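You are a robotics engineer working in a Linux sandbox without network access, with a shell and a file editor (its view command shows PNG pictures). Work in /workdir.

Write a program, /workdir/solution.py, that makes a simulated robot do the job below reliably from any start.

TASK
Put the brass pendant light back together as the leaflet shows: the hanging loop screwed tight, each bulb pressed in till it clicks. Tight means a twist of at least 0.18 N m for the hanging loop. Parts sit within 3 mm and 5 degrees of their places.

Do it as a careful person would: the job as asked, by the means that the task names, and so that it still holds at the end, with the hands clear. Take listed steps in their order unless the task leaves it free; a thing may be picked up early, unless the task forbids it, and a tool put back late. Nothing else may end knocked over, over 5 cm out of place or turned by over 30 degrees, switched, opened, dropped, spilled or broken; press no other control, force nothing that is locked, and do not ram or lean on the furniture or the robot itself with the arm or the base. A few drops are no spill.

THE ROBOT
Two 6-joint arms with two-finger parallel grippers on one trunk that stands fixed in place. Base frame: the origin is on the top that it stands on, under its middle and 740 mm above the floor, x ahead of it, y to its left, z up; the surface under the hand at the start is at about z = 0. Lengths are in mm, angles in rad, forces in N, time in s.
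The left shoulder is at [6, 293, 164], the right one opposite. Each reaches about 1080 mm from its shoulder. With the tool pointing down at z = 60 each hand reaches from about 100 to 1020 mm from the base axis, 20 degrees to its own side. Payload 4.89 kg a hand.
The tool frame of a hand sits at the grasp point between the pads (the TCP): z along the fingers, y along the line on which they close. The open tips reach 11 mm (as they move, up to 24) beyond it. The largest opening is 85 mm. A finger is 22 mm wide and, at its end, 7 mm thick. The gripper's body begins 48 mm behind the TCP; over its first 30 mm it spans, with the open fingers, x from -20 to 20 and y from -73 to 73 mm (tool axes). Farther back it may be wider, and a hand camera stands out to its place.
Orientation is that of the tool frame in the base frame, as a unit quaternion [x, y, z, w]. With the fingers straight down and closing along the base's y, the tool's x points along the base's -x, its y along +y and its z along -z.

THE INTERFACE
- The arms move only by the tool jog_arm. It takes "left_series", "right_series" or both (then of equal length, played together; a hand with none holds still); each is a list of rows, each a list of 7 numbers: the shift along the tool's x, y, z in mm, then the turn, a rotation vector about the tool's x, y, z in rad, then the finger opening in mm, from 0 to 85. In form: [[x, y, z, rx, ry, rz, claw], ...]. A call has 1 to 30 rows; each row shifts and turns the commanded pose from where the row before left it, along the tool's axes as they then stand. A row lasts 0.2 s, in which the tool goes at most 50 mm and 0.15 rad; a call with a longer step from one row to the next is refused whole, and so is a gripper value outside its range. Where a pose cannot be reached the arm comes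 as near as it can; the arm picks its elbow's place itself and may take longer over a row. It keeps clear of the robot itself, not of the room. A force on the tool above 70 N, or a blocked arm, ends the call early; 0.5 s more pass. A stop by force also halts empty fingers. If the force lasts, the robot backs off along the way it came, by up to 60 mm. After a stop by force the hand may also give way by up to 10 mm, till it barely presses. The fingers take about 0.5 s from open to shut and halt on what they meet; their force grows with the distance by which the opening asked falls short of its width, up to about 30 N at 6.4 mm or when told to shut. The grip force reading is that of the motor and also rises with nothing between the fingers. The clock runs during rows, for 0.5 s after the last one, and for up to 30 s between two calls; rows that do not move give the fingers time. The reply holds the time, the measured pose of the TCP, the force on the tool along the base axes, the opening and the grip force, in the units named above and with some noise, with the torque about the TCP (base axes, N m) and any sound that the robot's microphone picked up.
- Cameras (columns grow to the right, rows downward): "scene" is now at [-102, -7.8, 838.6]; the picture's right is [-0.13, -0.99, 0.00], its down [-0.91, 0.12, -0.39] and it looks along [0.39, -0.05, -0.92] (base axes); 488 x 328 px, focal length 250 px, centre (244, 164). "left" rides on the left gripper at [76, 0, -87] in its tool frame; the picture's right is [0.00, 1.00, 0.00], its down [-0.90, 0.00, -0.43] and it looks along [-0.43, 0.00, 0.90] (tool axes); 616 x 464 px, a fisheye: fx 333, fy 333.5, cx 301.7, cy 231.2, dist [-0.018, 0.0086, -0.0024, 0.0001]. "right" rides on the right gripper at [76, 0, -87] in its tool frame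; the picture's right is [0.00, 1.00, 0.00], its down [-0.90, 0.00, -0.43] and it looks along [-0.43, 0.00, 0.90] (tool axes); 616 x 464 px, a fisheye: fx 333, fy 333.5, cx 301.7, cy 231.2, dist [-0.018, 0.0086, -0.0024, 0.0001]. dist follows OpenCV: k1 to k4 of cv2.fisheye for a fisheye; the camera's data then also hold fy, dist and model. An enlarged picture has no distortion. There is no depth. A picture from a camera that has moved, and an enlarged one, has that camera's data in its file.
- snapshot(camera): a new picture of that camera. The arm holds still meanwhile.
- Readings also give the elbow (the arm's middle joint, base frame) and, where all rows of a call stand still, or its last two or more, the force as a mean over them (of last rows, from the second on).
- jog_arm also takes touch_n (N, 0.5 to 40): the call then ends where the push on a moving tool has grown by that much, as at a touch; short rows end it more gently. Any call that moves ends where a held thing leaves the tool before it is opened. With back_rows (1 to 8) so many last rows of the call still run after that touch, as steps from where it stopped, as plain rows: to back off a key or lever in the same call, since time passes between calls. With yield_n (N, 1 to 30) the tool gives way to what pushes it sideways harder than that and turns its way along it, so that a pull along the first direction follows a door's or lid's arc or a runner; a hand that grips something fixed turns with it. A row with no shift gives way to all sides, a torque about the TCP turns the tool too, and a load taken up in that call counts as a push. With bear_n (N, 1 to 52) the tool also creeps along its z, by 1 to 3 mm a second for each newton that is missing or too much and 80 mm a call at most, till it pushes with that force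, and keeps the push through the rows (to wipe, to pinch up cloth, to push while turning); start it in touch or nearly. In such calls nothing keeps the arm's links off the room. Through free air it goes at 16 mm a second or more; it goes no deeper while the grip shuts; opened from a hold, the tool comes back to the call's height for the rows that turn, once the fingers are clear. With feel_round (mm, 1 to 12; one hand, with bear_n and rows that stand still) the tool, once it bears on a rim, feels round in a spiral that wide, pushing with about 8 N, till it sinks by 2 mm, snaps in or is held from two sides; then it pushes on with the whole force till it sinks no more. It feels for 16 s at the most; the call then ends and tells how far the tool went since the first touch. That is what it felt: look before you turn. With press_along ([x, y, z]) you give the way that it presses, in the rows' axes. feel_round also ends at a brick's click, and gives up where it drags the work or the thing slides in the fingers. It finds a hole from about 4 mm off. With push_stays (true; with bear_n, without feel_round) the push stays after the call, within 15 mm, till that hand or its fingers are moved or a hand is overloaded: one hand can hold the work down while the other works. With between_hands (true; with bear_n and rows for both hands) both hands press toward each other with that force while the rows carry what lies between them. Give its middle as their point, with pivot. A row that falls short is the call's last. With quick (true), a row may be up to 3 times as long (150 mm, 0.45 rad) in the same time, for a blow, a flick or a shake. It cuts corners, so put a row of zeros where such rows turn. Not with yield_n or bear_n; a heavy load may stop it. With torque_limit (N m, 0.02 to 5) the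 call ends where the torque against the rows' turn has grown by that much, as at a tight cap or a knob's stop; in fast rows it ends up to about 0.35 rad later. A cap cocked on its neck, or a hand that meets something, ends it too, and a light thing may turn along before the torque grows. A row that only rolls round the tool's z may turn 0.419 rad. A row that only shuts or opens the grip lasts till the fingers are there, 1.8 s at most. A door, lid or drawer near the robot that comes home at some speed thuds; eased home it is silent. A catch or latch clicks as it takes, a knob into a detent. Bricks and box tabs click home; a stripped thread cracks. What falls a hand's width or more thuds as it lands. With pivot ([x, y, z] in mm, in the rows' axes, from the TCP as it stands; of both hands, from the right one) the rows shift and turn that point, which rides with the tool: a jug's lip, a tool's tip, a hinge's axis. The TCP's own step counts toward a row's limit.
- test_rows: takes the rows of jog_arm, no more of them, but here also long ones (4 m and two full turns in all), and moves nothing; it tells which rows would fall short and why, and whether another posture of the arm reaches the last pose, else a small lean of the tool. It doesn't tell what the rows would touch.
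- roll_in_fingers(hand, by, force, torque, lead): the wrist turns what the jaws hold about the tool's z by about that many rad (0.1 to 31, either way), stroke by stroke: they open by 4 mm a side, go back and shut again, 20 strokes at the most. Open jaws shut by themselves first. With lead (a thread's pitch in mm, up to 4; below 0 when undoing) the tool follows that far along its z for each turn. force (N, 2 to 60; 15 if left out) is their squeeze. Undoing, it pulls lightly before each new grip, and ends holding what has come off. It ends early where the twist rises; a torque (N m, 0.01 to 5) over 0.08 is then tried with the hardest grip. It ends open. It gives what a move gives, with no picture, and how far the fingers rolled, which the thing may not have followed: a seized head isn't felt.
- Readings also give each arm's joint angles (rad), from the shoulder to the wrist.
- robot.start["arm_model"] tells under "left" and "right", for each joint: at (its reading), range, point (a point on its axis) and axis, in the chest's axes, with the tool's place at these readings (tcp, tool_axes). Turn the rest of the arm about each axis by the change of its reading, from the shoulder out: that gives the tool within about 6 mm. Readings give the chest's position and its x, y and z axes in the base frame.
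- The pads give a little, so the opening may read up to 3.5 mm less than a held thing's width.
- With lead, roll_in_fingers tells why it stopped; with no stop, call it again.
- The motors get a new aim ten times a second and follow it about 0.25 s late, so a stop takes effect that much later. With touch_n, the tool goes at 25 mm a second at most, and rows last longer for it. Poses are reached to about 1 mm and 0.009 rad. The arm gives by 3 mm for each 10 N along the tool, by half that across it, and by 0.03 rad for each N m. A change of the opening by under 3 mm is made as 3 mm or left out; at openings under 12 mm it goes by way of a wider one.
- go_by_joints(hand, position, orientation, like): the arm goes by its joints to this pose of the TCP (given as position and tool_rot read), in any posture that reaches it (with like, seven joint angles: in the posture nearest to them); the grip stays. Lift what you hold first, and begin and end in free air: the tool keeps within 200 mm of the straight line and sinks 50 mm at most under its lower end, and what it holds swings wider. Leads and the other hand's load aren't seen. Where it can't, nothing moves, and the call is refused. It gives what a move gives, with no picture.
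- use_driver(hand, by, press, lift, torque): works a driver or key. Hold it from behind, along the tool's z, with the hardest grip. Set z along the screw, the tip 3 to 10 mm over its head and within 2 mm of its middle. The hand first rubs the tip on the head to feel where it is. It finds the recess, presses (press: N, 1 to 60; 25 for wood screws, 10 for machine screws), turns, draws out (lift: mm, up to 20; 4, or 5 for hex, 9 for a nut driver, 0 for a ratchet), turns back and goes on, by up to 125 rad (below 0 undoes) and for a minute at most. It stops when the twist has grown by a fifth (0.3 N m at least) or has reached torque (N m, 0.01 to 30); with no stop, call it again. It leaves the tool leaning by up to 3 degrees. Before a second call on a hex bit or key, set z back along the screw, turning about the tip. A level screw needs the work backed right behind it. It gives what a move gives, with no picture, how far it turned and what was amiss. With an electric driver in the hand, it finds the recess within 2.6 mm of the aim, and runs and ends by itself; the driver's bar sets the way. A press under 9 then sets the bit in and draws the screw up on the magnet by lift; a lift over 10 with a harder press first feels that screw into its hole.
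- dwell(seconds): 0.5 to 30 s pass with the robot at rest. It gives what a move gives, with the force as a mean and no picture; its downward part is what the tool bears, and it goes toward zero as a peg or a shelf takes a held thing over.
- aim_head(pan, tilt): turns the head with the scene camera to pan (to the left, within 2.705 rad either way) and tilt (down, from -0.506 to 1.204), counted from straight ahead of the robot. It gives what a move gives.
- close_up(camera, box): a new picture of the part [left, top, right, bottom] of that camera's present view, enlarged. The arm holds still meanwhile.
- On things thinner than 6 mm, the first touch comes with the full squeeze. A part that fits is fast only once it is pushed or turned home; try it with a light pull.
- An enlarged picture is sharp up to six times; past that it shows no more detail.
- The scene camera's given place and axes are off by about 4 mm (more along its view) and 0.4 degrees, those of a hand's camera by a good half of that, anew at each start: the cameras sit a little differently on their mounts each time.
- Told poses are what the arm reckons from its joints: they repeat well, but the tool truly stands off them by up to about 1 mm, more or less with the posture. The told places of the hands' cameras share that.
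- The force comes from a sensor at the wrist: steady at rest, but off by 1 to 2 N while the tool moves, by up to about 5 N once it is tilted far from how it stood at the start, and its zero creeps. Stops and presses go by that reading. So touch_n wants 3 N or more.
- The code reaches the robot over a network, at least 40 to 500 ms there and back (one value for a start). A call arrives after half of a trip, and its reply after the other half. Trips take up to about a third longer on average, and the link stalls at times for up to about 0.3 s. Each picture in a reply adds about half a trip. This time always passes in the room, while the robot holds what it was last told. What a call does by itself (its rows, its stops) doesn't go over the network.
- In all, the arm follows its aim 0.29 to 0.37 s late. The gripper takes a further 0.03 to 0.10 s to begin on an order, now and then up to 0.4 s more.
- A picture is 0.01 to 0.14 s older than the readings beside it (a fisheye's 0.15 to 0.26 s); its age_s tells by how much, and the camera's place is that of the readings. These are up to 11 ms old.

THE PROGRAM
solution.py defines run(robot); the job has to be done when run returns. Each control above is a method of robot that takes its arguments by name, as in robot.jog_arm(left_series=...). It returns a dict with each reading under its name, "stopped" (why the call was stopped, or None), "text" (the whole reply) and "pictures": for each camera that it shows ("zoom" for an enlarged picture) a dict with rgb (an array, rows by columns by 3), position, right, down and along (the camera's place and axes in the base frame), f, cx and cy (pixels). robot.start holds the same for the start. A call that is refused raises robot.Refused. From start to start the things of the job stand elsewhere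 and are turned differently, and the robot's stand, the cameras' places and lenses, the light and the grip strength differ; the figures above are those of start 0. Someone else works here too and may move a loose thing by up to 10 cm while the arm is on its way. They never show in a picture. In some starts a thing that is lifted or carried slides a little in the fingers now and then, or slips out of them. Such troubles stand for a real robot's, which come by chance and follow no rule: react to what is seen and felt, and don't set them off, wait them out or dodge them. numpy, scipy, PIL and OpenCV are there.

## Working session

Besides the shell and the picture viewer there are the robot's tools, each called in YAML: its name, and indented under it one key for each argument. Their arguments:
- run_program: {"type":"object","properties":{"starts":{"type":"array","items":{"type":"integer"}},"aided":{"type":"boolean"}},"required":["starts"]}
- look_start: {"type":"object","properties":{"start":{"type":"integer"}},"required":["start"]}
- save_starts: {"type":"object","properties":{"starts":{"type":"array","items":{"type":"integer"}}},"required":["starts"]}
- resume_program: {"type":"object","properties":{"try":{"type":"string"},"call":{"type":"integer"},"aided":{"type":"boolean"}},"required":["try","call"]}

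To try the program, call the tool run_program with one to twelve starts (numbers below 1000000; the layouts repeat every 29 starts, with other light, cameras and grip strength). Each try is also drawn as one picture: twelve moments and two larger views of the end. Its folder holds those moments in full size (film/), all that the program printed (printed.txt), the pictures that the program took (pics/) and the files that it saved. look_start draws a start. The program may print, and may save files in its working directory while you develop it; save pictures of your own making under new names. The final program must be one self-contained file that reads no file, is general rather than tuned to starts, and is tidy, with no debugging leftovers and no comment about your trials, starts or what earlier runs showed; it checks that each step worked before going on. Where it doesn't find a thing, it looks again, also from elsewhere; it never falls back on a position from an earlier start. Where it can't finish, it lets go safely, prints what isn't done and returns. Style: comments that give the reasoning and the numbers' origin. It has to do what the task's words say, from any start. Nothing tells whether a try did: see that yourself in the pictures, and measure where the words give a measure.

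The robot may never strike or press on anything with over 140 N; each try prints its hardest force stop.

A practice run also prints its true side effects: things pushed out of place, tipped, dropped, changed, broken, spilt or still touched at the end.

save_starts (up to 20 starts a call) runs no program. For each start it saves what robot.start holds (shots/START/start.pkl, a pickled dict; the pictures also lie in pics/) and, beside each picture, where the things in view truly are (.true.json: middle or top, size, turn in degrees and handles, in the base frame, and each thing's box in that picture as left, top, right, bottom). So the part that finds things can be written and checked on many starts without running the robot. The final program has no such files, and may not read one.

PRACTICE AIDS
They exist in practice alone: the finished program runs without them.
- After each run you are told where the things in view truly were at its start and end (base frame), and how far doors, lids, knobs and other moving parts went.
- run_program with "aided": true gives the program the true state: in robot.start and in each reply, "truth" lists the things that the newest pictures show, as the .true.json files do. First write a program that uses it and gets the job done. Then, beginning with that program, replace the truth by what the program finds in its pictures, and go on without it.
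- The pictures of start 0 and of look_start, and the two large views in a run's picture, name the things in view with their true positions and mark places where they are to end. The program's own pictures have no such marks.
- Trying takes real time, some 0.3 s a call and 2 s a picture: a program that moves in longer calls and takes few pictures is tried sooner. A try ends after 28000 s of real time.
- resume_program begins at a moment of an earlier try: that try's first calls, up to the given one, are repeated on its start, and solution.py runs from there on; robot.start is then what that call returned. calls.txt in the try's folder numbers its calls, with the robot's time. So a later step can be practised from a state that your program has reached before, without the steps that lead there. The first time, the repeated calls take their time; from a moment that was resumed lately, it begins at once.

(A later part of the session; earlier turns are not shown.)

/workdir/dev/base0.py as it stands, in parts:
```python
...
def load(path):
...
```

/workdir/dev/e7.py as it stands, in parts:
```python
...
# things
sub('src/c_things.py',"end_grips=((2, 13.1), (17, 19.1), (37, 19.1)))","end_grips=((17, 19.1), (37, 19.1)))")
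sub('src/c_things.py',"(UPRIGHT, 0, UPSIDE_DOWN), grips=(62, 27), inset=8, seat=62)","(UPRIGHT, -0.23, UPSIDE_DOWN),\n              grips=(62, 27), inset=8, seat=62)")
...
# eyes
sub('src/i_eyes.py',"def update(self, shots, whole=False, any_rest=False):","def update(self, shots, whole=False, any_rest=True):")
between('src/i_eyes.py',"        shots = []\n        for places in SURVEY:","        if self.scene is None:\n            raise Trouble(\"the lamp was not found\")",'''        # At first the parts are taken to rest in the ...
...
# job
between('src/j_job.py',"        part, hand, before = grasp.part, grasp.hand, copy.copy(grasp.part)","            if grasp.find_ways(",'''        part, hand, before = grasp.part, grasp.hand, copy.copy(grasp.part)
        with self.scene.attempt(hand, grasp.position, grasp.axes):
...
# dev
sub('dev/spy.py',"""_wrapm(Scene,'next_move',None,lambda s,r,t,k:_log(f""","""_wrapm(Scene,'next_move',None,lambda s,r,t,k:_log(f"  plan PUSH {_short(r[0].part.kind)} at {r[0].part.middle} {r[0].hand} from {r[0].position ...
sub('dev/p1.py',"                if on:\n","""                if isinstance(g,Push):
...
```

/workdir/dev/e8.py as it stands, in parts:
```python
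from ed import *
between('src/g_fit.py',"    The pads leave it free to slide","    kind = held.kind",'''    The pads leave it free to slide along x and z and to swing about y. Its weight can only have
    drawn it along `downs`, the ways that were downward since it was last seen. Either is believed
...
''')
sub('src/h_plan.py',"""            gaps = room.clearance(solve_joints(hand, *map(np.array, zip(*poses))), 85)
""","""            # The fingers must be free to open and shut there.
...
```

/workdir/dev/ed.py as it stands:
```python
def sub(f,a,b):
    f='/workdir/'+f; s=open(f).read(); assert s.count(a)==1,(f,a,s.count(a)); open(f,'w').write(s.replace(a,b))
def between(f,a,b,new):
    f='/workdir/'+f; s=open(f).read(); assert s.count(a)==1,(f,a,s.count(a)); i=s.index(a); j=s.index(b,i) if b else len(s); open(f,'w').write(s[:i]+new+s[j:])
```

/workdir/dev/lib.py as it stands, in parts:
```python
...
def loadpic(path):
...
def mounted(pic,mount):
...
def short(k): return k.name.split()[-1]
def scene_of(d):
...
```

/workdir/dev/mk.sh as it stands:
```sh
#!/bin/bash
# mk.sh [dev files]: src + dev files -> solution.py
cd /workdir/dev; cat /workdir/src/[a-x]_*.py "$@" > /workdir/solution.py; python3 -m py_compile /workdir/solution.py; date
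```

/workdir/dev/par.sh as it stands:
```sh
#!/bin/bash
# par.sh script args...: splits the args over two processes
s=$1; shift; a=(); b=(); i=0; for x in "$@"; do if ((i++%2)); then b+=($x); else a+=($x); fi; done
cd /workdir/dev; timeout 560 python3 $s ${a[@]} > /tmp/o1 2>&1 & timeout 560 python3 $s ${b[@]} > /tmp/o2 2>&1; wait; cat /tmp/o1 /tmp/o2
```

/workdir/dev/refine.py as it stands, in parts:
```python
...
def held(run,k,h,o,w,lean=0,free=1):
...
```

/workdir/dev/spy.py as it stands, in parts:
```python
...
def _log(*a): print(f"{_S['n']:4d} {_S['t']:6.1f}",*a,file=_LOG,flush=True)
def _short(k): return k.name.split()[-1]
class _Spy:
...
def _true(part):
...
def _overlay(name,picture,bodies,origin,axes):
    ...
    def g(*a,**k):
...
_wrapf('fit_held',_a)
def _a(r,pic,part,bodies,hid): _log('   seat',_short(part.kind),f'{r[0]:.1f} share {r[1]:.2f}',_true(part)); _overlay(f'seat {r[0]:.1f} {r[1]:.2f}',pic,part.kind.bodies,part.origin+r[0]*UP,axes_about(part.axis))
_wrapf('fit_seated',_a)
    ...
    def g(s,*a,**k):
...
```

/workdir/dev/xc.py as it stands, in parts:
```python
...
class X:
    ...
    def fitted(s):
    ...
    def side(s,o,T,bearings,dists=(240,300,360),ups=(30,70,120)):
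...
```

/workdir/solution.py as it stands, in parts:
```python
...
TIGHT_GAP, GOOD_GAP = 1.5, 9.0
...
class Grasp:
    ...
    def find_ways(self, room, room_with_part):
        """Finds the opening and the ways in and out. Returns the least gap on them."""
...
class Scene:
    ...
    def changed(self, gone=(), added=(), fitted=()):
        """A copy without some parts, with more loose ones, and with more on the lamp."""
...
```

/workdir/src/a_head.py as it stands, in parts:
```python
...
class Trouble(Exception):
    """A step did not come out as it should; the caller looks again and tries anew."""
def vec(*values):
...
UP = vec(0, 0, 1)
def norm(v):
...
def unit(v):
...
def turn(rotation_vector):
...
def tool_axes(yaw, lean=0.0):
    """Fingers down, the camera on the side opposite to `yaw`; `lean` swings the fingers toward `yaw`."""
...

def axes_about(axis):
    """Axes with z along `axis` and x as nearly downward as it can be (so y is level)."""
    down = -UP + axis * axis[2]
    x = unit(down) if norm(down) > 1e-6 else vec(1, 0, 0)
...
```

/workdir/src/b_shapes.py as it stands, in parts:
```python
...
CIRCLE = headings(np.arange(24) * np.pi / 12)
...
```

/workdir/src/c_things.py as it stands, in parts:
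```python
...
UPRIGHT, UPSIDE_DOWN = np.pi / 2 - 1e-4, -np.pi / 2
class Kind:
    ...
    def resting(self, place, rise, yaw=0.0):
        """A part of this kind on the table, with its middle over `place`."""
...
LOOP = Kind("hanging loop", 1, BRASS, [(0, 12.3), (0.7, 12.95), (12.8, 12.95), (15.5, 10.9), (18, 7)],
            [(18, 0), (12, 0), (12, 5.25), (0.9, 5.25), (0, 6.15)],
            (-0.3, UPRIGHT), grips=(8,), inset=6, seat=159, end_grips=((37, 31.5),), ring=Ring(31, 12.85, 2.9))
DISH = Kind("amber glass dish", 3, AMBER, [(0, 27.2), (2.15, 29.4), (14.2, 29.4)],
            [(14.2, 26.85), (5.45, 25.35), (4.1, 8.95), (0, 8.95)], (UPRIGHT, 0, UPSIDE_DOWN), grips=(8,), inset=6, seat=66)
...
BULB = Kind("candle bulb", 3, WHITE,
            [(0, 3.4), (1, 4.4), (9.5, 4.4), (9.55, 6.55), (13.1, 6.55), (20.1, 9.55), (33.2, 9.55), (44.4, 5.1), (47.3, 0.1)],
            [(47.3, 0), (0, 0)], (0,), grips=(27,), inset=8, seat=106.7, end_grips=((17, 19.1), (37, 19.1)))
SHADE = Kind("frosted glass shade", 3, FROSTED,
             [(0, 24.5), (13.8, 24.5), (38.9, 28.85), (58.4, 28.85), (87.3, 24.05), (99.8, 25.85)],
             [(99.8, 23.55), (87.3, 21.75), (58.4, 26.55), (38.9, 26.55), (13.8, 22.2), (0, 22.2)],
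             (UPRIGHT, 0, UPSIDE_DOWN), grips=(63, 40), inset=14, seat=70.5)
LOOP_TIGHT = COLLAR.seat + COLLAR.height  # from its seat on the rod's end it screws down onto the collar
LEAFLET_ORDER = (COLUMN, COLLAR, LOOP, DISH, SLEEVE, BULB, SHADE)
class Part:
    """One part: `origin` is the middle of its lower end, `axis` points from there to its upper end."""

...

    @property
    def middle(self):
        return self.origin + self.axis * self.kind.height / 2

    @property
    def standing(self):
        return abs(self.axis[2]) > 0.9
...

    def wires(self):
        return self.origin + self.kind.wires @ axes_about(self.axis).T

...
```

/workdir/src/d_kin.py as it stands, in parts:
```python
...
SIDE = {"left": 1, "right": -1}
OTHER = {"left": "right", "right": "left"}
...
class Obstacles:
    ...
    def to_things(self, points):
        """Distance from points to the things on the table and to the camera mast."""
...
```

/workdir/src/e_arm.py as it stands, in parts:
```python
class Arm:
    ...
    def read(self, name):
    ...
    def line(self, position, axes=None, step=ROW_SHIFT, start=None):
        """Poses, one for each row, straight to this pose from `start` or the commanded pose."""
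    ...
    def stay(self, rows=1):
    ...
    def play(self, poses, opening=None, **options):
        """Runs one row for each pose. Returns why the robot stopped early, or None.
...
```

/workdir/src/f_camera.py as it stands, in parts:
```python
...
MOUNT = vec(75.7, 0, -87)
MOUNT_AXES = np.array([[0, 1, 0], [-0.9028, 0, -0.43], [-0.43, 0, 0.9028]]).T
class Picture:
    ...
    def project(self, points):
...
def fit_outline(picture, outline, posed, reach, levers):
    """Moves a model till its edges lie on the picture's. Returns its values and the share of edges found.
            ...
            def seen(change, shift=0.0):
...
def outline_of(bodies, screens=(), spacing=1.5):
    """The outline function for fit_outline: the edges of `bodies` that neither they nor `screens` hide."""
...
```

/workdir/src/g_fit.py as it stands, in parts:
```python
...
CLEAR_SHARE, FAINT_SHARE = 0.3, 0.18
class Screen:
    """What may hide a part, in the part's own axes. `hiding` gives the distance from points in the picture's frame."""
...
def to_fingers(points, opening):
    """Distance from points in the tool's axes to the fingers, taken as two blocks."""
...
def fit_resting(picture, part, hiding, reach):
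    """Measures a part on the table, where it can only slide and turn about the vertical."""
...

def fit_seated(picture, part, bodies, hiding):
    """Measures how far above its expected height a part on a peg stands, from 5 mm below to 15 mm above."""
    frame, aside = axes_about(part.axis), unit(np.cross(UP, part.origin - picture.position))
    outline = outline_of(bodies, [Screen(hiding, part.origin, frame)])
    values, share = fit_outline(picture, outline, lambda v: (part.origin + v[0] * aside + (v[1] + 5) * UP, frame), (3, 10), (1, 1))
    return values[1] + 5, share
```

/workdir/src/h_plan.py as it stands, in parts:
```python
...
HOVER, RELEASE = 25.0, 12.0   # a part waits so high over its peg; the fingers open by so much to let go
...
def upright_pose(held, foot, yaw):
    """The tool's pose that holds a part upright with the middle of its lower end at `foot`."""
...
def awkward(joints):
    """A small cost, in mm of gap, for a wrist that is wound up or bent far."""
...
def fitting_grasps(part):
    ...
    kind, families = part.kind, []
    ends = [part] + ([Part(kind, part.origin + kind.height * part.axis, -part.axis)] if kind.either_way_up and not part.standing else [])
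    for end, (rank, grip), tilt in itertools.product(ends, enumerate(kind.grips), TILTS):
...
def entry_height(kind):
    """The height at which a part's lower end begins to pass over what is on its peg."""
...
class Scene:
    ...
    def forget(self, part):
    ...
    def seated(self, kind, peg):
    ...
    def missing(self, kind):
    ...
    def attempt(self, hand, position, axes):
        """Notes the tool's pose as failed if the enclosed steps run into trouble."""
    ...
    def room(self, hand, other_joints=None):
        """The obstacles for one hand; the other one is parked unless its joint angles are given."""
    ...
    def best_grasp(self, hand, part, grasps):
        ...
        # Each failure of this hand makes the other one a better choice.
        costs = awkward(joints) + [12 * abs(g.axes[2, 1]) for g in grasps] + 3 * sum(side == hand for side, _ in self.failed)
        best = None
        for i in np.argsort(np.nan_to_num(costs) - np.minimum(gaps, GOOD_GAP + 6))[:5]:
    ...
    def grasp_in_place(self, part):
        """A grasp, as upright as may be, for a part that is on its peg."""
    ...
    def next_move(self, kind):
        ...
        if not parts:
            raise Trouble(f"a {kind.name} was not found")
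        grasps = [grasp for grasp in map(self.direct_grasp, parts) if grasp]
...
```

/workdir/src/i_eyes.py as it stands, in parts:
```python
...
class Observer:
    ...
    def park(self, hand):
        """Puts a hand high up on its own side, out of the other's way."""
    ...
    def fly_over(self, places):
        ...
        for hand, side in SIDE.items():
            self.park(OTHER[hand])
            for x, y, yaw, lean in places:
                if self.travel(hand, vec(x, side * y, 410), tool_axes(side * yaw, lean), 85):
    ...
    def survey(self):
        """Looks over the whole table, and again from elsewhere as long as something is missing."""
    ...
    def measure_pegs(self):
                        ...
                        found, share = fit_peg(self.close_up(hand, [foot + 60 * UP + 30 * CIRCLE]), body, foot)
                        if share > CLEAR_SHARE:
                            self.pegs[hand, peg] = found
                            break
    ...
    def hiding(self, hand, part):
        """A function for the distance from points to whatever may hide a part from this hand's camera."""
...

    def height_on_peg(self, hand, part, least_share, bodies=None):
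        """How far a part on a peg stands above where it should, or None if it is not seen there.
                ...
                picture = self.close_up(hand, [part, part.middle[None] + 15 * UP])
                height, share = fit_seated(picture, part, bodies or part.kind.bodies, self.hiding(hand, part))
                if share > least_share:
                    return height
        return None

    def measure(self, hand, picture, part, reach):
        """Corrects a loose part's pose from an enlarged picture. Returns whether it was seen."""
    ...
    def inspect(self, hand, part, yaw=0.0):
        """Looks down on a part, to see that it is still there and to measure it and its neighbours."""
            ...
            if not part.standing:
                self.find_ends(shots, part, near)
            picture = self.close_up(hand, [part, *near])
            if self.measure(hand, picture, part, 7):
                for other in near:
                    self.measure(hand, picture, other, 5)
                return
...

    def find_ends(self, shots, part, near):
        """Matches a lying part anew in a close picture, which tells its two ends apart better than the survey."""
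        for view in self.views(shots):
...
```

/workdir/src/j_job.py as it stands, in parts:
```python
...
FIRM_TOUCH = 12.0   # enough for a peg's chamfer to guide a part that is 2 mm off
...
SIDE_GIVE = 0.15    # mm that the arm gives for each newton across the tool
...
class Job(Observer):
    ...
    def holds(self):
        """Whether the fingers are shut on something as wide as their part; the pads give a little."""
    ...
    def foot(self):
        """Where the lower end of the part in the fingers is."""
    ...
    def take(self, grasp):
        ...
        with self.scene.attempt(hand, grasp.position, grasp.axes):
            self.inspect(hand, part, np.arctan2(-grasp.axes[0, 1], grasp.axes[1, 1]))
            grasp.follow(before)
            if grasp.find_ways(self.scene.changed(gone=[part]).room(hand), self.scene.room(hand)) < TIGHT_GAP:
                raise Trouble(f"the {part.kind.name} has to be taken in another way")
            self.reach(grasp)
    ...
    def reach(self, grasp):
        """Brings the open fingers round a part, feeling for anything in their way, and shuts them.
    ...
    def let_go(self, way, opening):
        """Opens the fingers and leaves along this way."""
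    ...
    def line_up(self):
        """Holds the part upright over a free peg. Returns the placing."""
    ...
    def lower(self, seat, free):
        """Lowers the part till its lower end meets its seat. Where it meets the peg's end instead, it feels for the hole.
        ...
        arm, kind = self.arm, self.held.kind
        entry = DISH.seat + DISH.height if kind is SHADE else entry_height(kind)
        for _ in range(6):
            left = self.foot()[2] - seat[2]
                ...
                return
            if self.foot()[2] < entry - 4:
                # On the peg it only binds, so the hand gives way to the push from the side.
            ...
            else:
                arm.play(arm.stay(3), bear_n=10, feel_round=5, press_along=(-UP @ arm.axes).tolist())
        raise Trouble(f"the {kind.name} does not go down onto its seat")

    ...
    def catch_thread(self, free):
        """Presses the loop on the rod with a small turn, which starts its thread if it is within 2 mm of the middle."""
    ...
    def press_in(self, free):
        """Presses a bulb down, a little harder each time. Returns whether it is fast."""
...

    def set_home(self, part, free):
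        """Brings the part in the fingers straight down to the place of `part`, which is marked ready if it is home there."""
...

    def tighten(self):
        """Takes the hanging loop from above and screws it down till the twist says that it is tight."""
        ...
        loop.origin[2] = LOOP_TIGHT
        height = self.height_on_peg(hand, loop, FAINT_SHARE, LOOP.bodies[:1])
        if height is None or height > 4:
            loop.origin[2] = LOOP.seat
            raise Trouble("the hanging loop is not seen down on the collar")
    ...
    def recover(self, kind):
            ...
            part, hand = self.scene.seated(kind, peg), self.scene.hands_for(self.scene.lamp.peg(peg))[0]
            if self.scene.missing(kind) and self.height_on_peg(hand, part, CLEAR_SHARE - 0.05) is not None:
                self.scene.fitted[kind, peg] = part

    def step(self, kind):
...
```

```bash
cd /workdir/dev; cat > s1.py <<'E'
from lib import *
def perched(picture, part, hiding):
    frame=axes_about(part.axis); best=(0,0,0)
    for out in CIRCLE[::3]:
        across=np.cross(UP,out)
        def posed(v):
            axes=turn(across*(0.22+v[2])+out*v[3])@frame
            return part.origin+(*v[:2],5.3),axes
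        outline=outline_of(part.kind.bodies,[Screen(hiding,part.origin,frame)],2.5)
        v,s=fit_outline(picture,outline,posed,(3,3,.06,.09),(1,1,60,60))
        best=max(best,(s,round(np.hypot(.22+v[2],v[3]),2),np.degrees(np.arctan2(out[1],out[0])).round()))
    return best
for r in sys.argv[1:]:
    D=f'/workdir/runs/{r}'; S=pickle.load(open(D+'/states.pkl','rb')); zs=sorted(glob.glob(D+'/pics/*zoom.png'))
    for l in open(D+'/log.txt'):
        if 'seat shade' not in l: continue
        n=int(l.split()[0]); o=cv2.imread(f'{D}/o{n:04d}_seat.jpg'); c=[]
        for z in zs:
            k=int(os.path.basename(z).split('_')[0])
            if n-3<=k<n*1.12+12:
                im=cv2.imread(z)
                if im.shape==o.shape: c.append((abs(im.astype(float)-o).mean(),z))
        p=loadpic(min(c)[1][:-4]); d=S[max(k for k in S if k<n)]; sc=scene_of(d)
        R=p.axes@MOUNT_AXES.T; tcp=p.position-R@MOUNT
        b=[]
        for h in SIDE:
            q,_,_=mounted(p,tuple(map(np.array,d['mounts'][h])))
            peg=min(range(3),key=lambda g:norm(q.project(sc.lamp.peg(g)+125*UP)-vec(*q.rgb.shape[1::-1])/2))
            part=sc.seated(SHADE,peg); sc.fitted.pop((SHADE,peg),None); sc.loose=[]; room=sc.room(h)
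            hid=lambda pts:np.minimum(room.to_things(pts),to_fingers((pts-tcp)@R,70))
            b.append((fit_seated(q,part,SHADE.bodies,hid)[::-1],q,part,hid))
        f,q,part,hid=max(b,key=lambda x:x[0][0]); t=time.time()
        print(r[9:],n,l.split()[4],l.split()[6],'home',np.round(f,2),'perched',np.round(perched(q,part,hid),2),f'look {np.degrees(np.arccos(-unit(part.middle-q.position)[2])):.0f} {time.time()-t:.1f}s',flush=True)
E
./par.sh s1.py $(cd ../runs; ls -d 029_* 027_start{44,45,52,34})
```

```text
34 585 0.8 0.49 home [0.42 2.19] perched [  0.22   0.24 180.  ] look 23 17.4s
34 607 1.9 0.53 home [0.35 2.97] perched [  0.24   0.25 180.  ] look 23 15.6s
34 628 1.8 0.62 home [0.46 2.24] perched [  0.24   0.24 -90.  ] look 23 15.7s
45 475 -0.8 0.35 home [ 0.33 -1.51] perched [  0.23   0.19 -45.  ] look 23 15.1s
45 496 1.7 0.48 home [0.54 1.46] perched [   0.23    0.22 -135.  ] look 22 13.7s
45 518 0.6 0.59 home [ 0.55 -0.89] perched [  0.26   0.28 -45.  ] look 23 14.8s
33 433 0.4 0.36 home [0.55 1.46] perched [  0.21   0.22 -90.  ] look 23 13.2s
33 454 2.7 0.32 home [0.28 4.22] perched [   0.23    0.19 -135.  ] look 23 10.6s
33 475 0.7 0.44 home [0.46 2.14] perched [0.23 0.15 0.  ] look 11 14.9s
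39 361 -0.7 0.33 home [0.31 4.01] perched [  0.23   0.14 -90.  ] look 23 12.7s
39 382 1.3 0.59 home [0.4  0.31] perched [  0.26   0.16 -90.  ] look 24 13.3s
39 404 2.0 0.47 home [0.62 1.25] perched [   0.23    0.24 -135.  ] look 24 14.2s
54 408 2.1 0.39 home [0.34 0.57] perched [  0.23   0.2  180.  ] look 23 12.6s
54 429 1.6 0.51 home [0.39 0.21] perched [  0.25   0.16 -90.  ] look 24 12.5s
54 451 2.9 0.34 home [ 0.42 -0.16] perched [  0.23   0.15 -45.  ] look 23 13.4s
44 1647 1.7 0.52 home [0.35 2.55] perched [  0.22   0.21 180.  ] look 24 17.3s
44 1669 0.9 0.57 home [0.5  2.14] perched [0.23 0.15 0.  ] look 24 16.3s
44 1692 -0.6 0.34 home [ 0.32 -1.3 ] perched [0.24 0.16 0.  ] look 23 15.8s
52 1144 2.2 0.39 home [0.53 1.61] perched [0.22 0.19 0.  ] look 23 15.4s
52 1165 1.2 0.57 home [0.54 0.94] perched [   0.24    0.2  -135.  ] look 23 14.6s
52 1187 1.5 0.53 home [0.59 1.04] perched [   0.27    0.28 -135.  ] look 23 14.9s
36 359 -1.6 0.33 home [ 0.38 -0.05] perched [  0.24   0.18 180.  ] look 23 12.8s
36 380 1.4 0.54 home [ 0.36 -1.09] perched [  0.22   0.2  -45.  ] look 23 9.9s
36 402 0.6 0.61 home [ 0.57 -1.93] perched [  0.22   0.15 -45.  ] look 23 13.1s
43 377 1.8 0.36 home [0.34 3.02] perched [  0.24   0.22 135.  ] look 23 12.6s
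43 399 1.4 0.46 home [0.36 1.82] perched [  0.26   0.2  135.  ] look 23 13.2s
43 425 0.9 0.60 home [ 0.37 -0.05] perched [   0.29    0.14 -135.  ] look 34 13.0s
59 516 1.7 0.60 home [ 0.61 -0.16] perched [0.24 0.16 0.  ] look 23 12.6s
59 550 -2.3 0.31 home [ 0.37 -2.81] perched [ 0.29  0.17 90.  ] look 2 19.2s
59 579 4.2 0.35 home [ 0.35 11.67] perched [   0.55    0.21 -135.  ] look 80 8.7s
```

```bash
cd /workdir/dev; cat > e9.py <<'E'
from ed import *
between('src/g_fit.py',"def fit_seated(",None,'''def fit_seated(picture, part, bodies, hiding):
    """Measures a part on a peg, which may stand from 5 mm below its expected height to 15 mm above."""
    frame, aside = axes_about(part.axis), unit(np.cross(UP, part.origin - picture.position))
    outline = outline_of(bodies, [Screen(hiding, part.origin, frame)])
    values, share = fit_outline(picture, outline, lambda v: (part.origin + v[0] * aside + (v[1] + 5) * UP, frame), (3, 10), (1, 1))
    fits = [(Part(part.kind, part.origin + (values[1] + 5) * UP, part.axis), share)]
    # Only a shade has the play to lean, with one side of its 49 mm foot up on the dish's 10 mm rim.
    for out in CIRCLE[::3] if part.kind is SHADE and share < 0.45 else ():
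        def leaning(values):
            return part.origin + (*values[:2], 5), turn(0.21 * np.cross(UP, out) + values[2] * out) @ frame

        values, found = fit_outline(picture, outline, leaning, (4, 4, 0.09), (1, 1, 60))
        if found > max(share + 0.05, CLEAR_SHARE):
            origin, axes = leaning(values)
            fits.append((Part(SHADE, origin, axes[:, 2]), found))
    return max(fits, key=lambda pair: pair[1])


''')
sub('src/a_head.py',"def axes_about(axis):",'''def yaw_of(axes):
    """The `yaw` of tool_axes."""
    return np.arctan2(-axes[0, 1], axes[1, 1])


def axes_about(axis):''')
sub('src/c_things.py',"""    @property
    def standing(self):""","""    @property
    def top(self):
        return self.origin + self.axis * self.kind.height

    @property
    def standing(self):""")
sub('src/h_plan.py',"Part(kind, part.origin + kind.height * part.axis, -part.axis)","Part(kind, part.top, -part.axis)")
sub('src/h_plan.py',"""        costs = awkward(joints) + [12 * abs(g.axes[2, 1]) for g in grasps] + 3 * sum(side == hand for side, _ in self.failed)
""","""        costs = awkward(joints) + 3 * sum(side == hand for side, _ in self.failed)
        costs += [12 * abs(g.axes[2, 1]) + 40 * abs(g.held.axis[1]) * part.standing for g in grasps]
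""")
between('src/i_eyes.py',"    def height_on_peg(","        self.park(OTHER[hand])\n        close_by",'''    def find_on_peg(self, hand, part, least_share, bodies=None):
        """How a part that should be on a peg truly stands there, or None if it is not seen.

        The hand looks from where it is, if that is close by, and else from above.
        """
''')
sub('src/i_eyes.py',"""                height, share = fit_seated(picture, part, bodies or part.kind.bodies, self.hiding(hand, part))
                if share > least_share:
                    return height
""","""                found, share = fit_seated(picture, part, bodies or part.kind.bodies, self.hiding(hand, part))
                if share > least_share:
                    return found
""")
sub('src/j_job.py',"self.inspect(hand, part, np.arctan2(-grasp.axes[0, 1], grasp.axes[1, 1]))","self.inspect(hand, part, yaw_of(grasp.axes))")
sub('src/j_job.py',"""        entry = DISH.seat + DISH.height if kind is SHADE else entry_height(kind)
""","")
between('src/j_job.py',"            if self.foot()[2] < entry - 4:","            else:\n                arm.play(arm.stay(3), bear_n",'''            if kind is not SHADE and self.foot()[2] < entry_height(kind) - 4:
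                # On the peg it only binds, so the hand gives way to the push from the side.
                arm.play(arm.line(arm.position + SIDE_GIVE * (arm.read("contact_force") - free) * (1, 1, 0)) * 2)
            elif norm(miss[:2]) > 3 or norm((arm.axes @ self.held.axis)[:2]) > 0.06:
                poses = arm.line(arm.position + 10 * UP, step=4)
                poses += arm.line(*upright_pose(self.held, seat + (10 - miss[2]) * UP, yaw_of(arm.axes)), step=4, start=poses[-1])
                arm.play(poses + poses[-1:], touch_n=FIRM_TOUCH)
''')
between('src/j_job.py',"    def set_home(self, part, free):","    def tighten(self):",'''    def set_home(self, peg, free):
        """Brings the part in the fingers straight down to its seat. Returns it, marked ready if it was felt to be home."""
        hand, arm, kind = self.grasp.hand, self.arm, self.held.kind
        part, arm.sounds = Part(kind, self.peg(hand, peg) + kind.seat * UP), []
        above = arm.position + max(entry_height(kind) + HOVER - self.foot()[2], 0) * UP
        try:
            with self.scene.attempt(hand, arm.position + part.origin - self.foot(), arm.axes):
                self.lower(part.origin, free)
                if kind is LOOP:
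                    self.catch_thread(free)
            part.ready = self.press_in(free) if kind is BULB else kind is not LOOP
        except Trouble:
            # It is taken off again. But one that has slipped out here, or is stuck, stays and gets looked at.
            if self.holds() and not arm.play(arm.line(above, step=4), touch_n=2 * FIRM_TOUCH):
                raise
        part.axis = unit(UP + 1e-4 * np.cross(arm.axes @ self.grasp.across, UP))
        self.scene.fitted[kind, peg] = part
        return part

    def check_seat(self, part, felt_twice):
        """Looks whether a part that was let go on its peg has stayed home. If in doubt, it is not ready.

        A picture tells its height to about 3 mm, so what the fingers have felt twice counts for more.
        """
        # The loop is tried with the fingers next, and a bulb that is fast needs no more proof.
        if part.kind is LOOP or part.kind is BULB and part.ready:
            return
        felt_home, part.ready = part.ready, False
        found = self.find_on_peg(self.grasp.hand, part, FAINT_SHARE)
        if found and max(found.top[2] - part.top[2], norm((found.top - part.top)[:2])) > (8 if felt_twice else 4):
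            part.origin, part.axis = found.origin, found.axis
        else:
            part.ready = felt_home and bool(found or felt_twice)

    def fit(self):
        """Brings the part in the fingers onto a peg, lets go of it there, and sees that it stays."""
        placing = self.line_up()
        part = self.set_home(placing.peg, self.arm.read("contact_force"))
        self.let_go(placing.way_off, self.grasp.width + RELEASE)
        self.check_seat(part, felt_twice=False)

    def press_home(self, kind, peg):
        """Takes hold again of a part that may not be home on its peg, and presses it down."""
        grasp = self.scene.grasp_in_place(self.scene.fitted[kind, peg])
        self.park(OTHER[grasp.hand])
        with self.scene.attempt(grasp.hand, grasp.position, grasp.axes):
            free = self.reach(grasp)
        self.scene.forget(grasp.part)
        part = self.set_home(peg, free)
        self.let_go(grasp.way_in, grasp.opening)
        self.check_seat(part, felt_twice=True)

''')
sub('src/j_job.py',"""        height = self.height_on_peg(hand, loop, FAINT_SHARE, LOOP.bodies[:1])
        if height is None or height > 4:
""","""        found = self.find_on_peg(hand, loop, FAINT_SHARE, LOOP.bodies[:1])
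        if found is None or found.origin[2] > LOOP_TIGHT + 4:
""")
sub('src/j_job.py',"""            if self.scene.missing(kind) and self.height_on_peg(hand, part, CLEAR_SHARE - 0.05) is not None:
                self.scene.fitted[kind, peg] = part
""","""            found = self.scene.missing(kind) and self.find_on_peg(hand, part, CLEAR_SHARE - 0.05)
            if found:
                self.scene.fitted[kind, peg] = found
""")
sub('dev/spy.py',"""_log('   seat',_short(part.kind),f'{r[0]:.1f} share {r[1]:.2f}',_true(part)); _overlay(f'seat {r[0]:.1f} {r[1]:.2f}',pic,part.kind.bodies,part.origin+r[0]*UP,axes_about(part.axis))""",
 """_log('   seat',_short(part.kind),r[0].top-part.top,f'share {r[1]:.2f}',_true(part)); _overlay(f'seat {r[1]:.2f}',pic,part.kind.bodies,r[0].origin,axes_about(r[0].axis))""")
sub('dev/s1.py',"b.append((fit_seated(q,part,SHADE.bodies,hid)[::-1],q,part,hid))","t=time.time(); g,s=fit_seated(q,part,SHADE.bodies,hid); b.append(((s,*(g.top-part.top),time.time()-t),q,part,hid))")
sub('dev/s1.py',"'perched',np.round(perched(q,part,hid),2),","")
E
python3 e9.py; ./par.sh s1.py 029_start59 029_start39; awk '$1>=470 && $1<=521' ../runs/029_start59/log.txt | cut -c1-220; python3 -c "
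import pickle;print(sorted(pickle.load(open('/workdir/runs/029_start59/states.pkl','rb')))[-8:])"; tail -2 ../runs/029_start59/calls.txt; grep -n "^57[5-9]\|^58[0-1]" ../runs/029_start59/calls.txt; ls ../dev/*.py | tr '\n' ' '
```

```text
59 516 1.7 0.60 home [ 0.61  0.    0.   -0.16  2.23] look 23 0.0s
59 550 -2.3 0.31 home [ 0.37  0.    0.   -2.81 30.97] look 2 0.0s
59 579 4.2 0.35 home [  0.59  -4.95 -17.59   2.65  13.64] look 80 0.0s
39 361 -0.7 0.33 home [ 0.31  0.    0.    4.01 20.94] look 23 0.0s
39 382 1.3 0.59 home [ 0.4   0.    0.    0.31 19.1 ] look 24 0.0s
39 404 2.0 0.47 home [0.62 0.   0.   1.25 2.2 ] look 24 0.0s
 486 1124.4   CHANGE gone [] new ['shade[340.  27.  29.] r0.0 true-est [-1.   0.8  0.1] tilt 90 yaw 174.0']
 486 1124.4   lamp [201.  -29.7   0. ] -0.0 missing [] rack [ 131.1 -286.4    0. ] leaflet [394.8 293.8   0. ] (5s) ['shade[ 500. -309.]', 'shade[ 220. -442.]', 'shade[340.  27.]']
 486 1124.4 STEP shade
 486 1124.4   plan shade at [340.   27.2  28.9] left fit lean -75 tilt 15 w 58 gap 5.0 merit 19.5 (5s)
 492 1143.4    rest shade [339.3  26.8  28.9] moved [0.1 0.4 0. ] yaw -96 (-0) share 0.63 reach 7 true-est [-0.3  1.2  0.1] tilt 90 yaw 174.0
 492 1143.4 TROUBLE in step : the frosted glass shade has to be taken in another way
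 492 1143.4 RECOVER
 492 1143.4 STEP shade
 492 1143.4   plan shade at [ 500.1 -308.7   49.9] right fit lean 0 tilt 0 w 58 gap 6.8 merit 23.0 (8s)
 498 1163.1    rest shade [ 500.2 -308.9   49.9] moved [ 0.1 -0.2  0. ] yaw 0 (0) share 0.48 reach 7 true-est [-1.2 -0.1  0.1] tilt 0 yaw -29.0
 501 1171.2       jog_ r {'touch_n': 5.0} at [ 500.1 -308.5   67.6] F [ 0.1  0.8 -0.1] w 72.4 |  []
 502 1171.2    rest shade [ 499.7 -309.    49.9] moved [-0.5 -0.1  0. ] yaw 0 (0) share 0.50 reach 4 true-est [-0.7 -0.   0.1] tilt 0 yaw -29.0
 503 1173.6   gripped w 58.0 (57.7) gap 6.8
 504 1175.6       jog_ r {'touch_n': 12.0} at [ 499.9 -308.5   92.8] F [ 0.3  0.2 -1.7] w 58.0 |  []
 508 1182.6    held shade moved [0.8 0.  0.5] lean 0.1 (0.0) share 0.58 true-est [-1.1 -0.2  0.3] tilt 0 yaw 22.0
 510 1186.2   lined up peg 2 yaw 45 gap 22.5 miss [-0.5 -0.8]
 511 1193.0       jog_ r {'touch_n': 12.0} at [ 149.  -120.   139.5] F [-1.8 -1.4  8.6] w 57.6 |  []
 512 1194.3       jog_ r {'touch_n': 12.0} at [ 149.2 -119.8  139.4] F [-3.  -2.9 16.3] w 57.6 |  []
 512 1194.3   lowered to [0.5 0.3 0.5]
 516 1199.2    seat shade 1.7 share 0.60 true-est [-0.3 -0.3  0.6] tilt 0 yaw 22.0
 516 1199.2 STEP shade
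 516 1199.2   plan shade at [339.3  26.8  28.9] left fit lean 75 tilt 23 w 58 gap 6.7 merit 14.1 (6s)
[492, 516, 522, 528, 550, 579, 608, 614]
625 1453.2 s test_rows
626 1457.5 s jog_arm
575:575 1363.9 s jog_arm
576:576 1364.9 s jog_arm
577:577 1366.5 s jog_arm
578:578 1368.8 s jog_arm
579:579 1369.1 s close_up
580:580 1371.3 s test_rows
581:581 1378.1 s jog_arm
../dev/base0.py ../dev/c1.py ../dev/c2.py ../dev/c3.py ../dev/c4.py ../dev/c5.py ../dev/c6.py ../dev/c7.py ../dev/c8.py ../dev/e1.py ../dev/e2.py ../dev/e3.py ../dev/e4.py ../dev/e5.py ../dev/e7.py ../dev/e8.py ../dev/e9.py ../dev/ed.py ../dev/h1.py ../dev/h2.py ../dev/h3.py ../dev/h4.py ../dev/l1.py ../dev/lib.py ../dev/m.py ../dev/mont.py ../dev/p1.py ../dev/p2.py ../dev/p3.py ../dev/q1.py ../dev/rect.py ../dev/refine.py ../dev/s1.py ../dev/s2.py ../dev/s3.py ../dev/s4.py ../dev/sheet.py ../dev/slides.py ../dev/spy.py ../dev/x1.py ../dev/x10.py ../dev/x2.py ../dev/x3.py ../dev/x4.py ../dev/x5.py ../dev/x6.py ../dev/x7.py ../dev/x8.py ../dev/x9.py ../dev/xc.py 
```

```bash
cd /workdir/dev; cat > s5.py <<'E'
from lib import *
K={short(k):k for k in LEAFLET_ORDER}
for r in sys.argv[1:]:
    D=f'/workdir/runs/{r}'; S=pickle.load(open(D+'/states.pkl','rb')); zs=sorted(glob.glob(D+'/pics/*zoom.png')); hand=None; out=[]
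    for l in open(D+'/log.txt'):
        m=re.search(r'plan .* (left|right) ',l)
        if m: hand=m[1]
        m=re.search(r'rest (\w+) \[(.*?)\] moved .* yaw (\S+) .* share (\S+) reach 7',l)
        if not m or K[m[1]].either_way_up: continue
        n=int(l.split()[0]); o=cv2.imread(f'{D}/o{n:04d}_rest.jpg'); c=[]; kind=K[m[1]]; mid=vec(*map(float,m[2].split())); yaw=np.radians(float(m[3]))
        for z in zs:
            k=int(os.path.basename(z).split('_')[0])
            if n-3<=k<n*1.12+12:
                im=cv2.imread(z)
                if im.shape==o.shape: c.append((abs(im.astype(float)-o).mean(),z))
        if not c: continue
        p=loadpic(min(c)[1][:-4]); d=S[max(k for k in S if k<n)]; sc=scene_of(d)
        R=p.axes@MOUNT_AXES.T; tcp=p.position-R@MOUNT; q,_,_=mounted(p,tuple(map(np.array,d['mounts'][hand])))
        rise=min(kind.rests,key=lambda x:abs(kind.resting(mid,x,yaw).middle[2]-mid[2])); part=kind.resting(mid,rise,yaw)
        sc.loose=[x for x in sc.loose if norm(x.middle-mid)>15]; room=sc.room(hand); hid=lambda pts:np.minimum(room.to_things(pts),to_fingers((pts-tcp)@R,85))
        other=kind.resting(mid,-rise,yaw) if part.standing else kind.resting(mid,rise,yaw+np.pi)
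        out.append(f"{m[1]}{'' if part.standing else '_'}:{fit_resting(q,part,hid,7)[1]:.2f}/{fit_resting(q,other,hid,7)[1]:.2f}")
    print(r[9:],*out,flush=True)
E
./par.sh s5.py $(cd ../runs; ls -d 029_* 027_start{33,45,34,41})
```

```text
33 bulb_:0.60/0.40 bulb_:0.70/0.40 column:0.22/0.69 column:0.15/0.16 column:0.17/0.19 column:0.15/0.19 column:0.21/0.18 column:0.17/0.18 column:0.16/0.18 column:0.19/0.20 column:0.18/0.19 column:0.16/0.19 column:0.20/0.21 column:0.16/0.19 column:0.17/0.19 column:0.16/0.16 column:0.16/0.18 column:0.17/0.19 column:0.21/0.22 column:0.17/0.17 column:0.17/0.19 column:0.17/0.17 column:0.16/0.18 column:0.17/0.19 column:0.21/0.18 column:0.17/0.20 column:0.16/0.18 column:0.22/0.23 column:0.16/0.19 column:0.17/0.18 column:0.22/0.23 column:0.17/0.19 column:0.16/0.18 column:0.20/0.21 column:0.16/0.18 column:0.16/0.18 column:0.15/0.14 column:0.16/0.19 column:0.16/0.19 column:0.20/0.17 column:0.16/0.18 column:0.16/0.18 column:0.15/0.16 column:0.16/0.19 column:0.16/0.17 column:0.16/0.24 column:0.15/0.18 column:0.16/0.20 column:0.17/0.14 column:0.16/0.18 column:0.20/0.20 column:0.19/0.20 column:0.16/0.18 column:0.17/0.19 column:0.14/0.23 column:0.17/0.18 column:0.17/0.19 column:0.21/0.21 column:0.18/0.19 column:0.17/0.18 column:0.16/0.22 column:0.16/0.19 column:0.17/0.20 column:0.19/0.17 column:0.16/0.19 column:0.16/0.18
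41 shade:0.24/0.55 column:0.31/0.77 loop_:0.51/0.22 loop_:0.41/0.24 dish:0.36/0.83 dish:0.35/0.80 dish:0.36/0.84 bulb_:0.60/0.39 bulb_:0.65/0.39 bulb_:0.61/0.39 bulb_:0.61/0.40 shade:0.28/0.53 shade:0.27/0.56 shade:0.29/0.49
33 bulb_:0.59/0.40 bulb_:0.68/0.40 column:0.29/0.67 loop_:0.00/0.00 dish:0.00/0.00 dish:0.00/0.00 dish:0.36/0.70 dish:0.39/0.83 bulb_:0.69/0.42 bulb_:0.60/0.37 bulb_:0.64/0.40 shade:0.25/0.44 shade:0.25/0.43 shade:0.25/0.46
39 loop_:0.50/0.25 loop_:0.49/0.27 column:0.22/0.72 loop_:0.49/0.24 dish:0.39/0.85 dish:0.36/0.84 dish:0.37/0.87 bulb_:0.62/0.37 bulb_:0.67/0.40 bulb_:0.66/0.40 shade:0.27/0.53 shade:0.29/0.51 shade:0.30/0.43
54 column:0.31/0.78 loop_:0.48/0.23 dish:0.38/0.79 dish:0.38/0.84 dish:0.37/0.74 bulb_:0.70/0.45 bulb_:0.65/0.39 bulb_:0.65/0.39 bulb_:0.67/0.38 bulb_:0.59/0.39 bulb_:0.61/0.39 bulb_:0.66/0.39 bulb_:0.64/0.40 shade:0.25/0.50 shade:0.26/0.52 shade:0.30/0.51
34 column:0.30/0.78 loop_:0.50/0.25 loop_:0.49/0.28 loop_:0.49/0.25 loop_:0.49/0.25 dish:0.39/0.86 dish:0.38/0.83 dish:0.40/0.84 bulb_:0.64/0.45 bulb_:0.65/0.39 bulb_:0.64/0.40 shade:0.27/0.45 shade:0.26/0.44 shade:0.27/0.48
45 shade:0.27/0.54 bulb_:0.65/0.37 column:0.33/0.82 loop_:0.46/0.25 loop_:0.45/0.27 dish:0.38/0.87 dish:0.38/0.81 dish:0.36/0.76 bulb_:0.61/0.38 bulb_:0.62/0.39 bulb_:0.62/0.39 shade:0.26/0.51 shade:0.26/0.53 shade:0.27/0.53
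36 bulb_:0.69/0.43 column:0.36/0.81 loop_:0.50/0.24 dish:0.00/0.00 dish:0.00/0.00 dish:0.39/0.86 bulb_:0.64/0.38 bulb_:0.71/0.39 bulb_:0.62/0.41 shade:0.28/0.55 shade:0.26/0.62 shade:0.29/0.56
43 bulb_:0.57/0.37 loop_:0.50/0.27 column:0.32/0.80 loop_:0.49/0.29 dish:0.38/0.87 dish:0.39/0.84 dish:0.37/0.85 bulb_:0.61/0.39 bulb_:0.62/0.37 bulb_:0.73/0.45 shade:0.27/0.56 shade:0.28/0.56 shade:0.28/0.48
59 loop_:0.52/0.27 column:0.31/0.75 loop_:0.00/0.00 dish:0.00/0.00 dish:0.00/0.00 dish:0.44/0.82 dish:0.36/0.82 dish_:0.77/0.60 dish_:0.78/0.60 bulb_:0.65/0.39 bulb_:0.68/0.47 bulb_:0.62/0.43 bulb_:0.62/0.43 bulb_:0.64/0.44 bulb_:0.63/0.44 bulb_:0.67/0.39 shade:0.29/0.48 shade_:0.69/0.44 shade:0.27/0.47 shade_:0.44/0.69 shade_:0.69/0.48 shade:0.30/0.48 shade_:0.70/0.45
```

```bash
cd /workdir/dev; cat > e10.py <<'E'
from ed import *
sub('src/g_fit.py',"fit_outline(picture, outline, leaning, (4, 4, 0.09), (1, 1, 60))","fit_outline(picture, sparse, leaning, (4, 4, 0.09), (1, 1, 60))")
sub('src/g_fit.py',"    outline = outline_of(bodies, [Screen(hiding, part.origin, frame)])\n    values, share = fit_outline(picture, outline, lambda v: (part.origin + v[0]","    outline, sparse = (outline_of(bodies, [Screen(hiding, part.origin, frame)], spacing) for spacing in (1.5, 4))\n    values, share = fit_outline(picture, outline, lambda v: (part.origin + v[0]")
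sub('src/c_things.py',"""    def wires(self):
        return self.origin + self.kind.wires""","""    def look_alikes(self):
        \"\"\"A part on the table, and the same end for end if it can rest so and that makes a difference.\"\"\"
        kind = self.kind
        if kind.either_way_up or self.standing and UPSIDE_DOWN not in kind.rests:
            return [self]
        return [self, kind.resting(self.middle, -self.rise if self.standing else self.rise, self.yaw + np.pi)]

    def wires(self):
        return self.origin + self.kind.wires""")
between('src/i_eyes.py',"    def measure(self, hand, picture, part, reach):","        if share > CLEAR_SHARE:\n            part.origin",'''    def measure(self, hand, picture, part, guesses, reach):
        """Corrects a loose part's pose to the best of some guesses, from an enlarged picture. Returns whether it was seen."""
        found, share = max((fit_resting(picture, guess, self.hiding(hand, part), reach) for guess in guesses), key=lambda pair: pair[1])
''')
sub('src/i_eyes.py',"""            if self.measure(hand, picture, part, 7):
                for other in near:
                    self.measure(hand, picture, other, 5)""","""            # Edges tell the ends apart well: the wrong way round, the share is at least 0.13 less.
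            if self.measure(hand, picture, part, part.look_alikes(), 7):
                for other in near:
                    self.measure(hand, picture, other, [other], 5)""")
sub('src/i_eyes.py',"self.find_ends(shots, part, near)","self.match_anew(shots, part, near)")
sub('src/i_eyes.py',"""    def find_ends(self, shots, part, near):
        \"\"\"Matches a lying part anew in a close picture, which tells its two ends apart better than the survey.\"\"\"""","""    def match_anew(self, shots, part, near):
        \"\"\"Matches a lying part in a close picture, which tells its direction better than the survey.\"\"\"""")
sub('src/j_job.py',"""            if grasp.find_ways(self.scene.changed(gone=[part]).room(hand), self.scene.room(hand)) < TIGHT_GAP:
""","""            if abs(part.rise - before.rise) > 1 \\
                    or grasp.find_ways(self.scene.changed(gone=[part]).room(hand), self.scene.room(hand)) < TIGHT_GAP:
""")
E
python3 e10.py; cat > st.sh <<'E'
#!/bin/bash
# st.sh run call: builds solution.py to resume from that state
python3 -c "
import pickle
d=pickle.load(open('/workdir/runs/$1/states.pkl','rb'))[$2]
print('STATE=',repr(d).replace('np.True_','True').replace('np.False_','False')); print('STATE_CALL=$2')" > /workdir/dev/st.py; /workdir/dev/mk.sh st.py spy.py
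E
chmod +x st.sh; ./st.sh 029_start59 579; ./par.sh s1.py 029_start59
```

```text
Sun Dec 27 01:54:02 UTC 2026
59 516 1.7 0.60 home [ 0.61  0.    0.   -0.16  2.1 ] look 23 0.0s
59 550 -2.3 0.31 home [ 0.37  0.    0.   -2.81 12.47] look 2 0.0s
59 579 4.2 0.35 home [  0.59  -4.95 -17.59   2.65   6.57] look 80 0.0s
```

resume_program:
  try: "029_start59"
  call: 579
  aided: true

```text
start 59: the program ran to its end; ended at 1436 s after 27 calls; force stops 0; side effects: none; picture: runs/030_start59/film.png
truly, at the start (base frame, mm): amber glass dish middle [244.0, -140.0, 7.0], turned -117.0 degrees; candle sleeve middle [363.0, 50.0, 22.0], turned 178.0 degrees; frosted glass shade middle [499.0, -309.0, 50.0], turned -29.0 degrees; amber glass dish middle [253.0, 397.0, 7.0], turned 176.0 degrees; candle sleeve middle [363.0, -16.0, 22.0], turned 19.0 degrees; frosted glass shade middle [405.0, -195.0, 50.0], turned 22.0 degrees; amber glass dish middle [328.0, 224.0, 7.0], turned -9.0 degrees; candle sleeve middle [86.0, 81.0, 22.0], turned 144.0 degrees; frosted glass shade middle [218.0, -441.0, 50.0], turned 107.0 degrees; blue glass column middle [282.0, 132.0, 35.0], turned -157.0 degrees; brass collar middle [180.0, 55.0, 10.0], turned 32.0 degrees; candle bulb middle [199.0, 118.0, 10.0], turned -132.0 degrees; candle bulb middle [500.0, -229.0, 10.0], turned 172.0 degrees; hanging loop middle [283.0, 9.0, 9.0], turned -61.0 degrees; leaflet middle [492.0, 292.0, 133.0], turned -90.0 degrees
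truly, at the end (base frame, mm): amber glass dish middle [148.0, -121.0, 73.0], turned -102.0 degrees; candle sleeve middle [305.0, -30.0, 93.0], turned 162.0 degrees; frosted glass shade middle [148.0, -121.0, 121.0], turned 22.0 degrees; amber glass dish middle [148.0, 61.0, 73.0], turned -102.0 degrees; candle sleeve middle [147.0, -121.0, 93.0], turned 47.0 degrees; frosted glass shade middle [304.0, -30.0, 121.0], turned 144.0 degrees; amber glass dish middle [305.0, -29.0, 73.0], turned -75.0 degrees; candle sleeve middle [148.0, 61.0, 93.0], turned 72.0 degrees; frosted glass shade middle [149.0, 61.0, 121.0], turned 166.0 degrees; blue glass column middle [200.0, -30.0, 97.0], turned 174.0 degrees; brass collar middle [201.0, -30.0, 142.0], turned 32.0 degrees; candle bulb middle [148.0, -121.0, 131.0], turned 121.0 degrees; candle bulb middle [148.0, 61.0, 131.0], turned -112.0 degrees; candle bulb middle [305.0, -30.0, 131.0], turned 36.0 degrees; hanging loop middle [200.0, -30.0, 176.0], turned 10.0 degrees; leaflet middle [492.0, 292.0, 133.0], turned -90.0 degrees
Trying again: a hanging loop was not found.
Trying again: a amber glass dish was not found.
Trying again: a candle sleeve was not found.
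Trying again: a candle bulb was not found.
Trying again: a frosted glass shade was not found.
The pendant light is together again.
```

```bash
cd /workdir/dev; cut -c1-200 ../runs/030_start59/log.txt | grep -v "^.\{12\} *jog_" | head -20; python3 - <<'E'
from ed import *
sub('src/h_plan.py','raise Trouble(f"a {kind.name} was not found")','raise Trouble(f"no {kind.name} was found")')
E
./mk.sh spy.py
```

```text
 579    0.0 STEP column
 579    0.0 PRESS_HOME
 586 1387.9   gripped w 57.1 (57.7) gap 5.0
 588 1389.7    held shade moved [-3.7  0.   4.5] lean -8.3 (-8.3) share 0.32 true-est [-2.5 -1.9  5.4] tilt 12 yaw 144.0
 588 1389.7   lowered to [ 2.5  2.7 -0.3]
 592 1396.0    seat shade [-11.2 -12.4   2.8] share 0.50 true-est [-5.1 -5.4  4.6] tilt 12 yaw 144.0
 592 1396.0 STEP collar
 592 1396.0 PRESS_HOME
 596 1415.4   gripped w 57.6 (57.7) gap 5.0
 598 1417.2    held shade moved [1.7 0.  0.1] lean -10.2 (2.1) share 0.48 true-est [-1.  -0.3  0. ] tilt 10 yaw 144.0
 600 1423.6   lowered to [-0.6  0.7  0.2]
 604 1428.3    seat shade [0.  0.  0.6] share 0.47 true-est [-2.1 -0.4  0.6] tilt 0 yaw 144.0
 604 1428.3 STEP loop
 604 1428.3 TROUBLE in next_move : a hanging loop was not found
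 604 1428.3 STEP dish
 604 1428.3 TROUBLE in next_move : a amber glass dish was not found
 604 1428.3 STEP sleeve
 604 1428.3 TROUBLE in next_move : a candle sleeve was not found
 604 1428.3 STEP bulb
 604 1428.3 TROUBLE in next_move : a candle bulb was not found
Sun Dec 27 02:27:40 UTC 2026
```

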